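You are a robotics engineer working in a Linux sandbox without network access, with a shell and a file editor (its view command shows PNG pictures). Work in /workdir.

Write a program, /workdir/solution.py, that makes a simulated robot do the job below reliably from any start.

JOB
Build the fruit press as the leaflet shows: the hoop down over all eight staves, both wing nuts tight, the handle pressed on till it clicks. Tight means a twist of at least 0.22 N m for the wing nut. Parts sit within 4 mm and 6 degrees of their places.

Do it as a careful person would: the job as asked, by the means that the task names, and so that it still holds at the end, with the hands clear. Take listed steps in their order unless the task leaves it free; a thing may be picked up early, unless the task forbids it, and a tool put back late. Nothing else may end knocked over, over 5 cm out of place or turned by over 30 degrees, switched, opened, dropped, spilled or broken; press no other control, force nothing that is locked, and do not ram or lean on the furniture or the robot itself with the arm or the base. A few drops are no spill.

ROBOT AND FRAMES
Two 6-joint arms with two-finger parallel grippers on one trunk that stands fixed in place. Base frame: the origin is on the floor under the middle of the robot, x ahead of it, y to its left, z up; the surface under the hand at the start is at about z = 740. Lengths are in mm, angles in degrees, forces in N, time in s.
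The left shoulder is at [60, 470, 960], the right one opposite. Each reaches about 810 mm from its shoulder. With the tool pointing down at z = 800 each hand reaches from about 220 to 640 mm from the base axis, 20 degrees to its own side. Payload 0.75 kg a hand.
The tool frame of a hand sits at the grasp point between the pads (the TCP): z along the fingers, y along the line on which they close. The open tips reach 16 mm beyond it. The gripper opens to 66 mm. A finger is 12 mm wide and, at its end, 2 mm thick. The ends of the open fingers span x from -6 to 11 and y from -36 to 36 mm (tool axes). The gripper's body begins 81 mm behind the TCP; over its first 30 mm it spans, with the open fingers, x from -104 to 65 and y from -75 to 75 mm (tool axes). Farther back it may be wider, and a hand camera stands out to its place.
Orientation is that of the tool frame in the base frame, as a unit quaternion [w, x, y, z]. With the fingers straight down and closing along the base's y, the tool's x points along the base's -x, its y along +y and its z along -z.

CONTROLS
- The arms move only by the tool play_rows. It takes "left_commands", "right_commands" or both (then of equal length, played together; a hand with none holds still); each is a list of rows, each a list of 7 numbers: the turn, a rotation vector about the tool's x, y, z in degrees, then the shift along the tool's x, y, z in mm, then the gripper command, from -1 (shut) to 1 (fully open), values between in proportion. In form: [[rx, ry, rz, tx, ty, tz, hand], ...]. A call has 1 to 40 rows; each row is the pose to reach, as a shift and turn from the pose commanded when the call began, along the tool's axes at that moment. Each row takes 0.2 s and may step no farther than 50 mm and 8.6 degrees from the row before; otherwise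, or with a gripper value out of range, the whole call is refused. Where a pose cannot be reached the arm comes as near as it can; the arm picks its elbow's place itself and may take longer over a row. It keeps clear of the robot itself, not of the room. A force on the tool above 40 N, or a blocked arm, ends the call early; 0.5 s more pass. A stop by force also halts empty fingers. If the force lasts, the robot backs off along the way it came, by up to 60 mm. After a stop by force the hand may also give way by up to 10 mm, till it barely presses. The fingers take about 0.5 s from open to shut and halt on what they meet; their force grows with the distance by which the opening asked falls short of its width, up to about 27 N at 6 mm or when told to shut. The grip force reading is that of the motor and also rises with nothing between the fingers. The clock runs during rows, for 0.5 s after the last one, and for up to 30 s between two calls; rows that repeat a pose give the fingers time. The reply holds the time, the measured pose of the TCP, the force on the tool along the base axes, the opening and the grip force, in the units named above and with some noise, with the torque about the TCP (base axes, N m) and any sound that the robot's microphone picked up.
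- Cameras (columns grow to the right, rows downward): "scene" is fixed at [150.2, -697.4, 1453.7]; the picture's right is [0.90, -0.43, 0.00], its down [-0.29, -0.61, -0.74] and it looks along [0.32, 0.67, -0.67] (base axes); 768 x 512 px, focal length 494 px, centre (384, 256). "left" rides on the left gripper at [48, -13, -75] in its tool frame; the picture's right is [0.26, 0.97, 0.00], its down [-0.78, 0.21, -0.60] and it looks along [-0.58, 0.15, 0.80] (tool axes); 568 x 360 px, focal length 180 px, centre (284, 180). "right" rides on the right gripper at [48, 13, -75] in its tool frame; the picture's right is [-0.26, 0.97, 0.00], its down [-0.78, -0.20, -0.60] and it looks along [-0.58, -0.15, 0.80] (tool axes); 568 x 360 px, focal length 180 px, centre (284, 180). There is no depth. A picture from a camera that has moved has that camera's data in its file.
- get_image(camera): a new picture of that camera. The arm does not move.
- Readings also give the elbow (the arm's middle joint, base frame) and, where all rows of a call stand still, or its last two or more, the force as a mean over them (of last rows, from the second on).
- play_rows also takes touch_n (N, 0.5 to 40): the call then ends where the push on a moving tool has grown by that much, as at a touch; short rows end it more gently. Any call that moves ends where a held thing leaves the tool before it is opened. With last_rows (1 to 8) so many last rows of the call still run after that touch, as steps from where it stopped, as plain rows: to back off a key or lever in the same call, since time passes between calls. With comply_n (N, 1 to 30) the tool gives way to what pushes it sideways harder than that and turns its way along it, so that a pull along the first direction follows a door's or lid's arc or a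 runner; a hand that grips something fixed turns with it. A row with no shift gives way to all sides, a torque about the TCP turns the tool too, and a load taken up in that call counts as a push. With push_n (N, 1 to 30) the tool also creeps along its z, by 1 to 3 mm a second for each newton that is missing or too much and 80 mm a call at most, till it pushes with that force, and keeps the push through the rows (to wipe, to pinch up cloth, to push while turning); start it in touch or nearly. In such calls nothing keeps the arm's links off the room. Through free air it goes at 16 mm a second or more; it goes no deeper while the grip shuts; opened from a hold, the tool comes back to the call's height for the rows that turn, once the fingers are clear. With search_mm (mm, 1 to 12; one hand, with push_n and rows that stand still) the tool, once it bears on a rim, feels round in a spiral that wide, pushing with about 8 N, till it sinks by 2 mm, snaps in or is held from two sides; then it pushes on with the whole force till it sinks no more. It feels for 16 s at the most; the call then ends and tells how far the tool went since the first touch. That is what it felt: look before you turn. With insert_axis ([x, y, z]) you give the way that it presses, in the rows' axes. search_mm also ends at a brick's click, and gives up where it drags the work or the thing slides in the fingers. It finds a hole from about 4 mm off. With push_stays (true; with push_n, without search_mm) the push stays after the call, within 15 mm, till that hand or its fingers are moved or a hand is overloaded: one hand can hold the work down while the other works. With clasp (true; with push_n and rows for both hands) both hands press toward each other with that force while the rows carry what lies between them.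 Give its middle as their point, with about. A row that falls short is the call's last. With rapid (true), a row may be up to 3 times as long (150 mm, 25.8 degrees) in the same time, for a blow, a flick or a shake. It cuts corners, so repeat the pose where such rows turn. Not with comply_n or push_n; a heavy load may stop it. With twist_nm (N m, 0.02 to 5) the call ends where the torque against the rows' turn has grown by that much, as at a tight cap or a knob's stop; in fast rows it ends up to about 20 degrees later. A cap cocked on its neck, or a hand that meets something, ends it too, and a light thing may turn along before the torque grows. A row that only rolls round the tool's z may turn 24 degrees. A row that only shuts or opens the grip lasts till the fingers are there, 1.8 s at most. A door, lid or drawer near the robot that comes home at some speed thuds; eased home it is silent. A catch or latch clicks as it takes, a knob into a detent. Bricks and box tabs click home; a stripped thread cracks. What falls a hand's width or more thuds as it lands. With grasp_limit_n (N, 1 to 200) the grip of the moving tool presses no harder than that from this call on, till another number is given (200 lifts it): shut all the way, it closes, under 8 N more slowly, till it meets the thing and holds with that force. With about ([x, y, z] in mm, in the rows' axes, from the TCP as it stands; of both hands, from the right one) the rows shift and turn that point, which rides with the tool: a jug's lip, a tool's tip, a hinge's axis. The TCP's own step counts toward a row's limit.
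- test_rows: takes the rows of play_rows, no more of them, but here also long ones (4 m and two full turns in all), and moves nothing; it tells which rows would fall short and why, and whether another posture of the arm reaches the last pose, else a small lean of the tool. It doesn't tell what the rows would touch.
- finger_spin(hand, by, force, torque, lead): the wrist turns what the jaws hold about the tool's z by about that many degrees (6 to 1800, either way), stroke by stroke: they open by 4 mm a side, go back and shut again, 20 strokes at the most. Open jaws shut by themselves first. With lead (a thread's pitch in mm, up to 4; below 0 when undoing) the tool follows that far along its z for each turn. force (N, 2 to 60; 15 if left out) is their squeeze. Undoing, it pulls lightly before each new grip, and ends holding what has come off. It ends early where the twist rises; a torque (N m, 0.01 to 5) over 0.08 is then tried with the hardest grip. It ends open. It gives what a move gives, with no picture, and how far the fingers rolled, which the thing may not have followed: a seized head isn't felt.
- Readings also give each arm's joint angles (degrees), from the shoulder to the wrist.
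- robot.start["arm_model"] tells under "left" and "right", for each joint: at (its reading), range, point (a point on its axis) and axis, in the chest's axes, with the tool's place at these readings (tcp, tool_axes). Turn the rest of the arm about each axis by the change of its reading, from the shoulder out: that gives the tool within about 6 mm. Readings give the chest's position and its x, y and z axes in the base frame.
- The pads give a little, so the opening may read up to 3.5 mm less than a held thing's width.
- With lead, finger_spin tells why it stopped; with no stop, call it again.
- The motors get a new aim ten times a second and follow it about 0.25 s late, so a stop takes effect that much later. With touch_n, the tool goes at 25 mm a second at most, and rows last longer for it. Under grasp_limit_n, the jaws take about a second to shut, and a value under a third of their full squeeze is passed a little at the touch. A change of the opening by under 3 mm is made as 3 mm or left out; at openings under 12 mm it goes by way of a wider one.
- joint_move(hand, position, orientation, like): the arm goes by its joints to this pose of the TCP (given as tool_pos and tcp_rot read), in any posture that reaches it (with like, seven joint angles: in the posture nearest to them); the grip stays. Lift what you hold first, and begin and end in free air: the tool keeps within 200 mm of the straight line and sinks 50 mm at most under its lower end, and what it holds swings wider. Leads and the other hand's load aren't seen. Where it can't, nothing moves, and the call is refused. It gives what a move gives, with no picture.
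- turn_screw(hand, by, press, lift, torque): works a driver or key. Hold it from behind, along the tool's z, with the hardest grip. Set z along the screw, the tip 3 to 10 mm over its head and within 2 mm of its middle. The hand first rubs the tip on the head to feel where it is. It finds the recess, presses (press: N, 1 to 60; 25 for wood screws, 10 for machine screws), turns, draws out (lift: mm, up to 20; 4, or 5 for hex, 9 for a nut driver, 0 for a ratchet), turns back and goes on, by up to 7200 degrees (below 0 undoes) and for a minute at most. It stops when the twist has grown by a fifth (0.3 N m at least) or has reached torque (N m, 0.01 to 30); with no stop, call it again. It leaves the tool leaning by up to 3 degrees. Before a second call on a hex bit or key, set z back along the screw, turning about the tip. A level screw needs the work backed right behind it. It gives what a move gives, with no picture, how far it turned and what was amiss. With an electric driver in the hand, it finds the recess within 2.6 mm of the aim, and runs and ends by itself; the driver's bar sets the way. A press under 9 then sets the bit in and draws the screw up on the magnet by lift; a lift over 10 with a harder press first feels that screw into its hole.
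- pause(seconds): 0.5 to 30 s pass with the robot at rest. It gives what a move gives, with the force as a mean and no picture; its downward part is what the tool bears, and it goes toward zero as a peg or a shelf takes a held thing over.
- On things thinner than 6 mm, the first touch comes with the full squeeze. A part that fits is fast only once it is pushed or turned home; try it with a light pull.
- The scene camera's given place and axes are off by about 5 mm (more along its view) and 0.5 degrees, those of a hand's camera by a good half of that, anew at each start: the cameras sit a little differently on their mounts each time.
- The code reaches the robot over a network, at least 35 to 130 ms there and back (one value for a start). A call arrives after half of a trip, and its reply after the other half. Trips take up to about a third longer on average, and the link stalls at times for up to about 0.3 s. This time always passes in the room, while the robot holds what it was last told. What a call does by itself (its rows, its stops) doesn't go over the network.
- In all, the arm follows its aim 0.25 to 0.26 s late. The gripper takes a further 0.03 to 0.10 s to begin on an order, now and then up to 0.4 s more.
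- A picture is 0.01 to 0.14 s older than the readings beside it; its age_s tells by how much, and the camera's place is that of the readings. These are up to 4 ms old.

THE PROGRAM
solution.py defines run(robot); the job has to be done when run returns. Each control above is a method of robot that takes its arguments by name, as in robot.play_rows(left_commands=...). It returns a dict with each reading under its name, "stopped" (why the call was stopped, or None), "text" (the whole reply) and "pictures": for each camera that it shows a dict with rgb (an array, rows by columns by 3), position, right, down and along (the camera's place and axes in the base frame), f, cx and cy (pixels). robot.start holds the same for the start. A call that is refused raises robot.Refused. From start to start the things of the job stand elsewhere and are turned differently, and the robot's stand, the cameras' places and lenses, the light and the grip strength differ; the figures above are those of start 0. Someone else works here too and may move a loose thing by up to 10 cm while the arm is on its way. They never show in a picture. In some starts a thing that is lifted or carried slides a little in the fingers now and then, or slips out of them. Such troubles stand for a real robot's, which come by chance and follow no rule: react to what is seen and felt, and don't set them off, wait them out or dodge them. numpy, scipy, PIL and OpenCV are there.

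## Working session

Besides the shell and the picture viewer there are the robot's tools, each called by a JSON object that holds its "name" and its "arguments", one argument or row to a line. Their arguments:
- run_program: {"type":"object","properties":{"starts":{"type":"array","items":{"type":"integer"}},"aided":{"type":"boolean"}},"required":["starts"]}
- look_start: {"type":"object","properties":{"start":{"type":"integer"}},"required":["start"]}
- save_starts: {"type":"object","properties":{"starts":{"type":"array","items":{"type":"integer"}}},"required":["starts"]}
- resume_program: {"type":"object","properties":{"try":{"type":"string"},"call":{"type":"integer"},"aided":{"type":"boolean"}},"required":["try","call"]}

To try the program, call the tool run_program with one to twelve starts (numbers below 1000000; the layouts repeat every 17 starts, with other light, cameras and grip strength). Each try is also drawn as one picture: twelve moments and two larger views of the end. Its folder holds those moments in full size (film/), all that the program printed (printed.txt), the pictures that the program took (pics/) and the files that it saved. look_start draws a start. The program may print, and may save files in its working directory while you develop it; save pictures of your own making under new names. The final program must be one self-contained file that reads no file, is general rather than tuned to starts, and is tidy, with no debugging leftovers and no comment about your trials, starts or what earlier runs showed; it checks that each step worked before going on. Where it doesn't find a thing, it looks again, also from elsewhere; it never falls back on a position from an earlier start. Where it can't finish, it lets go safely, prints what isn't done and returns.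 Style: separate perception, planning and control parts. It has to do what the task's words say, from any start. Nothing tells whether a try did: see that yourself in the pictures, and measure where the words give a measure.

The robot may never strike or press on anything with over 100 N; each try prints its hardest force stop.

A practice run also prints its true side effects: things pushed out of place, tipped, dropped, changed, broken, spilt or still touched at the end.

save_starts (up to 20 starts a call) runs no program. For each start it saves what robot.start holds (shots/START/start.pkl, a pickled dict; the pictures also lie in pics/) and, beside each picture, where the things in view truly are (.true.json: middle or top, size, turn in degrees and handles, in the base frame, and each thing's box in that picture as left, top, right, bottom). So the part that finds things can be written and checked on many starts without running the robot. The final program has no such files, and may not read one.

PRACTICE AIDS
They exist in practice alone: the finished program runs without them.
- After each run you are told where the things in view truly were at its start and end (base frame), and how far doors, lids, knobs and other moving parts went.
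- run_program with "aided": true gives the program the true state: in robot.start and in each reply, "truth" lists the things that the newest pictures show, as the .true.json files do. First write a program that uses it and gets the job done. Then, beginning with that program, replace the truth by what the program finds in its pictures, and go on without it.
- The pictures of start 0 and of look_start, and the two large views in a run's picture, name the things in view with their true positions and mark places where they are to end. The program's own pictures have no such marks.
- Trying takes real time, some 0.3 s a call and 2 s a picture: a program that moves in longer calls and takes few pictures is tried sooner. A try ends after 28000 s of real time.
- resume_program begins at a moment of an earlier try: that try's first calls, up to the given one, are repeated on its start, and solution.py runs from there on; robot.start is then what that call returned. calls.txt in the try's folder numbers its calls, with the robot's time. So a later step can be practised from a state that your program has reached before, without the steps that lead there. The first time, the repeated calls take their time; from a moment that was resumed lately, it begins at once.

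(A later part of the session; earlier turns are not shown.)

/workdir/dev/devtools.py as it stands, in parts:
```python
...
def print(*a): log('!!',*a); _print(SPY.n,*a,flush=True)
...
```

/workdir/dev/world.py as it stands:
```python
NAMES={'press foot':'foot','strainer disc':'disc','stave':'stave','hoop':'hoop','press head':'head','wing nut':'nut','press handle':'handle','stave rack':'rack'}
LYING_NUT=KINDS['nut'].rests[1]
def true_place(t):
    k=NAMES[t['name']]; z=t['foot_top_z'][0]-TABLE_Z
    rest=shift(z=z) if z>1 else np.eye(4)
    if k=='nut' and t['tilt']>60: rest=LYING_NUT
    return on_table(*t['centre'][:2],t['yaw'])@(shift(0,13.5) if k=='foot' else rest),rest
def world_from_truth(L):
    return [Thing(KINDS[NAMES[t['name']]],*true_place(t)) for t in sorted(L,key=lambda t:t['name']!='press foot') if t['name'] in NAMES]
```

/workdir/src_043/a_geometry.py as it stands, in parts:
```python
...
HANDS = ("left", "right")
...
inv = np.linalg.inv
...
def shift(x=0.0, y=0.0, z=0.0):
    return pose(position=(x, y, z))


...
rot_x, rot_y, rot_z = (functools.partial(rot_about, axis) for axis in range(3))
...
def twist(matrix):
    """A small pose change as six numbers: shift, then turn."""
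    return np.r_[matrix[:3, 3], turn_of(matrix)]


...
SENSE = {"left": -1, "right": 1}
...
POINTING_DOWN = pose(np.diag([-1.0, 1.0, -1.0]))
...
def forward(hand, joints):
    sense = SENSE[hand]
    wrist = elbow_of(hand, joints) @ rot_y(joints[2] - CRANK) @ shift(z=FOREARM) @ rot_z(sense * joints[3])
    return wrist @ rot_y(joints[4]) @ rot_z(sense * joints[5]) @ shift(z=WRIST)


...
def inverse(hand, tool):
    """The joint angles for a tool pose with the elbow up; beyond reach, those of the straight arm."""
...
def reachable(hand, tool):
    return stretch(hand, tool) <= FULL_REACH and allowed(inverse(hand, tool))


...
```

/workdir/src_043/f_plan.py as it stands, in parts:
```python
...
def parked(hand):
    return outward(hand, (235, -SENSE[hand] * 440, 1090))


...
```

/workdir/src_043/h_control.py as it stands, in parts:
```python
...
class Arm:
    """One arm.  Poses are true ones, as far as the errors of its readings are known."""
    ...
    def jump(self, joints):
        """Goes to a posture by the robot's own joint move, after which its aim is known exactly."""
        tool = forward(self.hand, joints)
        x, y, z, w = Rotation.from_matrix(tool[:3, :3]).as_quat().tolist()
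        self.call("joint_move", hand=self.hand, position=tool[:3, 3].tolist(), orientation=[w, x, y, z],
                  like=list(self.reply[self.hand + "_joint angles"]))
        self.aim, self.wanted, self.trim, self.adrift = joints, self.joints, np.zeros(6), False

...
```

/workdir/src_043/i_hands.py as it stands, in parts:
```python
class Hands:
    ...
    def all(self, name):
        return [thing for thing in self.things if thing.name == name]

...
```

```bash
cd /workdir && cat dev/devtools.py; cat dev/ed.py; cat dev/build.sh; ls runs/043_start51 | head -20; ls dev
```

```text
import pickle, time, os, glob, re
np.set_printoptions(precision=1, suppress=True, linewidth=200)
exec(open('/workdir/dev/world.py').read())
class Spy:
    """Wraps the robot: logs every call, keeps the newest truth."""
    def __init__(s, robot):
        global SPY; SPY=s
        s.r=robot; s.start=robot.start; s.Refused=robot.Refused; s.truth=robot.start.get('truth'); s.n=0; s.out=open('log.txt','w')
    def __getattr__(s, name):
        def f(**k):
            r=getattr(s.r,name)(**k); s.n+=1
            if 'truth' in r: s.truth=r['truth']
            extra=[l for l in r['text'].split('\n') if not re.match(r'(left|right)_|chest|t:|taken|(left|right) joints allow|stops so far|every row is in reach$',l)]
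            keys=[k for k in r if not re.match(r'(left|right)[_ ]|chest|t$|text|stopped|pictures|truth|taken|stops so far',k)]
            if extra or keys: log('   #',name,extra,{k:r[k] for k in keys})
            return r
        return f
def log(*a): _print(SPY.n,*[round(float(x),2) if isinstance(x,(float,np.floating)) else x for x in a],file=SPY.out,flush=True)
_print=print
def print(*a): log('!!',*a); _print(SPY.n,*a,flush=True)
def keep(view,name,**k):
    ok,png=cv2.imencode('.png',view.rgb.astype(np.uint8))
    pickle.dump(dict(png=png,camera=view.camera,tool=view.tool,gap=view.gap,f=view.f,middle=view.middle,hand=view.hand,joints=view.joints,truth=SPY.truth,**k),open(name+'.view','wb'))
def shape_name(s): return [k for k in KINDS if s in(KINDS[k].shape,KINDS[k].fitted)][0]
def tr(name,near):
    L=sorted([t for t in SPY.truth or [] if NAMES.get(t['name'])==name],key=lambda t:norm(t['centre']-near))[:1]
    return [(t['centre'],t['yaw'],t['tilt']) for t in L]
QUIET=[0]
def wrapf(owner,name,before=None,after=None,quiet=False):
    f=owner[name] if isinstance(owner,dict) else getattr(owner,name)
    def g(*a,**k):
        if before: before(*a,**k)
        QUIET[0]+=quiet
        try: r=f(*a,**k)
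        finally: QUIET[0]-=quiet
        if after: after(r,*a,**k)
        return r
    if isinstance(owner,dict): owner[name]=g
    else: setattr(owner,name,g)
G=globals()
def a_track(f,view,thing,others,*a,**k):
    if QUIET[0]: return
    log('track',thing.name,f.support,int(f.seen),'moved',apply(f.place,thing.shape.centre)-thing.centre,turn_of(f.place@inv(thing.place)))
    keep(view,f'{SPY.n:04d}_{thing.name}',kind=thing.name,prior=thing.place,rest=thing.rest,doubt=thing.doubt,place=f.place,others=[(shape_name(s),p) for s,p in others],hidden=np.packbits(view.hidden))
def a_held(f,view,thing,held,give,others,slacks):
    log('held',thing.name,f.support,int(f.seen),'slack',slacks[0],'lips moved',(apply(inv(view.tool)@f.place,thing.kind.lips)-apply(held,thing.kind.lips))[0],turn_of(inv(view.tool)@f.place@inv(held)),'at',apply(f.place,thing.shape.centre),tr(thing.name,thing.centre))
    keep(view,f'{SPY.n:04d}_held_{thing.name}',kind=thing.name,prior=view.tool@held,place=f.place,others=[(shape_name(s),p) for s,p in others])
def a_spun(f,view,nut,*a):
    log('spun',f.support,f.place[:3,3],heading(f.place[:2,0]),tr('nut',nut.centre)); keep(view,f'{SPY.n:04d}_spun',kind='nut',prior=nut.place,place=f.place,others=[])
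def a_find(t,kind,views,things,**k):
    log('find',kind.name,len(views),t and (t.centre,round(heading(t.place[:2,0])),round(angle_between(t.place[:3,2],UP)),tr(kind.name,t.centre)))
    for v in views:
        if not hasattr(v,'kept'): v.kept=1; keep(v,f'{v.n:04d}_look')
def a_look(v,*a): v.n=SPY.n
wrapf(G,'track',after=a_track); wrapf(G,'track_held',after=a_held); wrapf(G,'track_spun',after=a_spun); wrapf(G,'find',after=a_find,quiet=True)
wrapf(G,'calibrate',after=lambda e,*a:log('errors',e),quiet=True); wrapf(Arm,'look',after=a_look)
def a_step(r,arm,target,*a,**k):
    p=apply(arm.held,arm.load.kind.lips) if arm.load else [FINGERTIP]
    log('  step to',apply(target,p).mean(0),'miss',arm.miss(target,p),'F',arm.force,'gap',arm.gap)
wrapf(Arm,'step',after=a_step)
wrapf(Arm,'grip',after=lambda r,arm,o,**k:log('  grip',o,r))
wrapf(Arm,'roll',after=lambda r,arm,*a,**k:log('  roll',arm.rolled,SENSE[arm.hand]*arm.joints[5],'T',arm.torque,'F',arm.force,'z',apply(arm.tool,(0,0,16))))
wrapf(Arm,'haul',after=lambda r,arm,t,f:log('  haul',f,arm.force,apply(arm.tool,FINGERTIP)))
wrapf(Hands,'grasp',before=lambda H,t,s:log('== GRASP',t.name,s.hand,s.grasp.name,s.grasp.lean,s.grasp.width,'cost',s.cost,'open',s.opening,t.centre))
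wrapf(Hands,'leave',before=lambda H,s:log('== LEAVE',s.berth.base and s.berth.base.name,'cost',s.cost,'open',s.opening,s.place[:3,3]))
def a_check(r,H,arm,t): log('== LEFT',t.name,t.centre,round(heading(t.place[:2,0])),tr(t.name,t.centre),'foot',tr('foot',t.centre))
wrapf(Hands,'check',after=a_check)
def save(J):
    H=J.hands; T=H.things
    things=[{**{k:v for k,v in t.__dict__.items() if k not in('kind','shape','seat','berths')},'seat':T.index(t.seat) if t.seat else None} for t in T]
    arms={h:{k:v for k,v in a.__dict__.items() if k not in('robot','load','grasp','reply')} for h,a in H.arms.items()}
    pickle.dump(dict(things=things,arms=arms,front=H.front,steps=len(J.steps),n=SPY.n),open(f'ckpt_{SPY.n}.pkl','wb')); log('checkpoint')
wrapf(G,'plan_transfer',before=lambda *a:(save(JOB) if SPY.n!=getattr(JOB,'saved',0) and not any(x.load for x in JOB.hands.arms.values()) else 0,setattr(JOB,'saved',SPY.n)))
wrapf(Job,'persist',before=lambda J,step:(log('===== STEP',step.__name__),J.hands.things and save(J)))
wrapf(Hands,'enter',after=lambda r,H,arm,s,n:r or log('== NOT IN',arm.load.name,apply(arm.tool@arm.held,arm.load.kind.lips)-apply(s.berth.place,arm.load.kind.lips)))
wrapf(Hands,'press',before=lambda *a:save(JOB),after=lambda r,H,t:log('pressed',t.place[:3,3],t.seat.place[:3,3],tr('handle',t.centre),tr('head',t.centre)))
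wrapf(Hands,'screw',before=lambda *a:save(JOB)); wrapf(Hands,'draw',before=lambda *a:save(JOB))
def run(robot):
    global JOB
    robot=Spy(robot)
    if robot.start.get('t',9)<1: JOB=Job(robot)
    else:
        d=pickle.load(open('/workdir/runs/'+open('/workdir/dev/resume.txt').read().strip(),'rb')); SPY.n=d['n']
        Arm.__init__=lambda s,r,h:s.__dict__.update(d['arms'][h],robot=r,load=None,grasp=None)
        JOB=Job(robot); H=JOB.hands; H.front=d['front']; JOB.steps=JOB.steps[-d['steps']:]
        H.things=[Thing(KINDS[t['name']],t['place']) for t in d['things']]
        for t,p in zip(H.things,d['things']): t.__dict__.update(p); t.seat=None if p['seat'] is None else H.things[p['seat']]
    t0=time.process_time()
    try: JOB.run()
    finally: log('cpu',time.process_time()-t0)
def sub(f,a,b):
    if '/' not in f and not f.endswith('.py'): f=f'/workdir/src/{f}.py'
    s=open(f).read(); assert s.count(a)>=1,(f,a); open(f,'w').write(s.replace(a,b,1))
#!/bin/bash
# build.sh [extra files...] -> solution.py
cd /workdir; cat src/*.py "$@" > solution.py; python3 -c "import ast;ast.parse(open('solution.py').read())" && wc -l solution.py
0004_look.view
0006_look.view
0008_look.view
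0010_look.view
0012_look.view
0014_look.view
0017_look.view
0019_look.view
0021_look.view
0023_look.view
0025_look.view
0027_look.view
0029_nut.view
0032_nut.view
0044_held_nut.view
0046_held_nut.view
0048_held_nut.view
0052_held_nut.view
0062_nut.view
0064_disc.view
a_band.py
a_bias.py
a_draw.py
a_err.py
a_err2.py
a_held.py
a_s2.py
a_servo.py
a_yaw.py
attic_strewn.py
base.py
build.sh
c_finger.py
c_foot.py
c_foot2.py
c_foot3.py
c_grip.py
c_head.py
c_nut.py
c_rest.py
c_stave.py
calib.py
ck.py
devtools.py
dry.py
e1.py
e10.py
e11.py
e12.py
e13.py
e2.py
e3.py
e4.py
e5.py
e6.py
e7.py
e8.py
e9.py
e_tmp.py
ed.py
err.pkl
foot.par
foot2.par
foot3.par
hist.py
lib.py
lint.py
mont.py
old_devtools.txt
old_j_job.txt
p1.py
plan_view.py
resume.txt
show.py
show2.py
sol_034.py
surv.py
t_a.py
t_chk.py
t_cov.py
t_cov2.py
t_disc.py
t_draw.py
t_far.py
t_find.py
t_flat.py
t_guess.py
t_h.py
t_head.py
t_held.py
t_held2.py
t_jump.py
t_lay.py
t_lean.py
t_nutbase.py
t_plan.py
t_rack.py
t_ref.py
t_rest.py
t_rim.py
t_roll.py
t_size.py
t_slid.py
t_spun.py
t_surv.py
t_surv2.py
t_surv3.py
t_surv4.py
t_surv5.py
t_tilt.py
t_vis.py
t_weak.py
world.py
zoom.py
```

```bash
cd /workdir && cp -r src src_043 2>/dev/null; ls src_043; cat > dev/e14.py <<'EOF'

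import pickle
def run(robot):
    rng=np.random.default_rng(1); out=[]
    arms={h:Arm(robot,h) for h in HANDS}
    for a in arms.values(): a.jump(inverse(a.hand,parked(a.hand)))
    n=0
    while n<420:
        hand=HANDS[n%2]; arm=arms[hand]
        y=-SENSE[hand]*rng.uniform(-150,520); z=rng.choice([755,765,790,850,930])
        R=rot_z(rng.uniform(0,360))@rot_y(rng.uniform(0,45))@POINTING_DOWN@rot_z(rng.uniform(0,360))
        xs=np.arange(400,160,-6.0)
        tools=[shift(x,y,z)@R for x in xs]
        if not all(reachable(hand,t) for t in tools[:28:3]): continue
        n+=1
        start=inv(forward(hand,arm.aim))
        rows=[]
        for t in tools:
            c=twist(start@t); rows.append([*c[3:].tolist(),*c[:3].tolist(),0.5])
        try: r=robot.test_rows(**{hand+'_commands':rows})
        except robot.Refused as e: print('refused',e); continue
        out.append((hand,tools,r['text']))
        if n<6: print(r['text'])
    pickle.dump(out,open('body.pkl','wb'))
EOF
dev/build.sh dev/e14.py
```

```text
a_geometry.py
b_shapes.py
c_parts.py
d_view.py
e_track.py
e_where.py
f_plan.py
h_control.py
i_hands.py
j_job.py
src
2370 solution.py
```

{"name": "run_program", "arguments": {
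  "starts": [51,59],
  "aided": true
}}

```text
start 51: the program ran to its end; ended at 36 s after 422 calls; force stops 0; side effects: none; picture: runs/044_start51/film.png
truly, at the start (base frame, mm): press foot middle [540.0, -41.0, 845.0], turned 98.0 degrees; strainer disc middle [303.0, -124.0, 753.0], turned -71.0 degrees; stave middle [486.0, 291.0, 802.0], turned -103.0 degrees; stave middle [535.0, 279.0, 802.0], turned -103.0 degrees; stave middle [583.0, 268.0, 802.0], turned -103.0 degrees; stave middle [632.0, 256.0, 802.0], turned -103.0 degrees; stave middle [470.0, 223.0, 802.0], turned -103.0 degrees; stave middle [518.0, 211.0, 802.0], turned -103.0 degrees; stave middle [567.0, 200.0, 802.0], turned -103.0 degrees; stave middle [615.0, 188.0, 802.0], turned -103.0 degrees; hoop middle [345.0, -319.0, 749.0], turned 178.0 degrees; press head middle [570.0, -291.0, 800.0], turned 32.0 degrees; wing nut middle [324.0, -25.0, 749.0], turned 119.0 degrees; wing nut middle [561.0, 119.0, 749.0], turned -157.0 degrees; press handle middle [329.0, 181.0, 751.0], turned 97.0 degrees; stave rack middle [551.0, 240.0, 753.0], turned -103.0 degrees
truly, at the end (base frame, mm): press foot middle [540.0, -41.0, 845.0], turned 98.0 degrees; strainer disc middle [303.0, -124.0, 753.0], turned -71.0 degrees; stave middle [486.0, 291.0, 802.0], turned -103.0 degrees; stave middle [535.0, 279.0, 802.0], turned -103.0 degrees; stave middle [583.0, 268.0, 802.0], turned -103.0 degrees; stave middle [632.0, 256.0, 802.0], turned -103.0 degrees; stave middle [470.0, 223.0, 802.0], turned -103.0 degrees; stave middle [518.0, 211.0, 802.0], turned -103.0 degrees; stave middle [567.0, 200.0, 802.0], turned -103.0 degrees; stave middle [615.0, 188.0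, 802.0], turned -103.0 degrees; hoop middle [345.0, -319.0, 749.0], turned 178.0 degrees; press head middle [570.0, -291.0, 800.0], turned 32.0 degrees; wing nut middle [324.0, -25.0, 749.0], turned 119.0 degrees; wing nut middle [561.0, 119.0, 749.0], turned -157.0 degrees; press handle middle [329.0, 181.0, 751.0], turned 97.0 degrees
every row is in reach
every row is in reach
left hand would fall short: row 36, 37, 38, 39, 40 (row 36: the arm would meet the robot's body; short by 7.0 mm and 0.0 degrees; no clear posture reaches the last pose from here)
right hand would fall short: row 29, 30, 31, 32, 33, 34, 35, 36, 37, 38, 39, 40 (row 29: the arm would meet the robot's body; short by 6.0 mm and 0.0 degrees; no clear posture reaches the last pose from here)
left hand would fall short: row 35, 36, 37, 38, 39, 40 (row 35: the arm would meet the robot's body; short by 7.0 mm and 0.0 degrees; no clear posture reaches the last pose from here)

start 59: the program ran to its end; ended at 54 s after 422 calls; force stops 0; side effects: none; picture: runs/044_start59/film.png
truly, at the start (base frame, mm): press foot middle [441.0, -72.0, 845.0], turned -170.0 degrees; strainer disc middle [300.0, -268.0, 753.0], turned -74.0 degrees; stave middle [449.0, 194.0, 802.0], turned -102.0 degrees; stave middle [498.0, 184.0, 802.0], turned -102.0 degrees; stave middle [547.0, 173.0, 802.0], turned -102.0 degrees; stave middle [596.0, 163.0, 802.0], turned -102.0 degrees; stave middle [435.0, 126.0, 802.0], turned -102.0 degrees; stave middle [484.0, 115.0, 802.0], turned -102.0 degrees; stave middle [532.0, 105.0, 802.0], turned -102.0 degrees; stave middle [581.0, 94.0, 802.0], turned -102.0 degrees; hoop middle [304.0, -428.0, 749.0], turned -92.0 degrees; press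 head middle [534.0, -422.0, 800.0], turned -75.0 degrees; wing nut middle [271.0, -166.0, 749.0], turned 10.0 degrees; wing nut middle [265.0, -65.0, 749.0], turned 60.0 degrees; press handle middle [334.0, 163.0, 751.0], turned -16.0 degrees; stave rack middle [515.0, 144.0, 753.0], turned -102.0 degrees
truly, at the end (base frame, mm): press foot middle [441.0, -72.0, 845.0], turned -170.0 degrees; strainer disc middle [300.0, -268.0, 753.0], turned -74.0 degrees; stave middle [449.0, 194.0, 802.0], turned -102.0 degrees; stave middle [498.0, 184.0, 802.0], turned -102.0 degrees; stave middle [547.0, 173.0, 802.0], turned -102.0 degrees; stave middle [596.0, 163.0, 802.0], turned -102.0 degrees; stave middle [435.0, 126.0, 802.0], turned -102.0 degrees; stave middle [484.0, 115.0, 802.0], turned -102.0 degrees; stave middle [532.0, 105.0, 802.0], turned -102.0 degrees; stave middle [581.0, 94.0, 802.0], turned -102.0 degrees; hoop middle [304.0, -428.0, 749.0], turned -92.0 degrees; press head middle [534.0, -422.0, 800.0], turned -75.0 degrees; wing nut middle [271.0, -166.0, 749.0], turned 10.0 degrees; wing nut middle [265.0, -65.0, 749.0], turned 60.0 degrees; press handle middle [334.0, 163.0, 751.0], turned -16.0 degrees
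every row is in reach
every row is in reach
left hand would fall short: row 36, 37, 38, 39, 40 (row 36: the arm would meet the robot's body; short by 7.0 mm and 0.0 degrees; no clear posture reaches the last pose from here)
right hand would fall short: row 29, 30, 31, 32, 33, 34, 35, 36, 37, 38, 39, 40 (row 29: the arm would meet the robot's body; short by 6.0 mm and 0.0 degrees; no clear posture reaches the last pose from here)
left hand would fall short: row 35, 36, 37, 38, 39, 40 (row 35: the arm would meet the robot's body; short by 7.0 mm and 0.0 degrees; no clear posture reaches the last pose from here)
```

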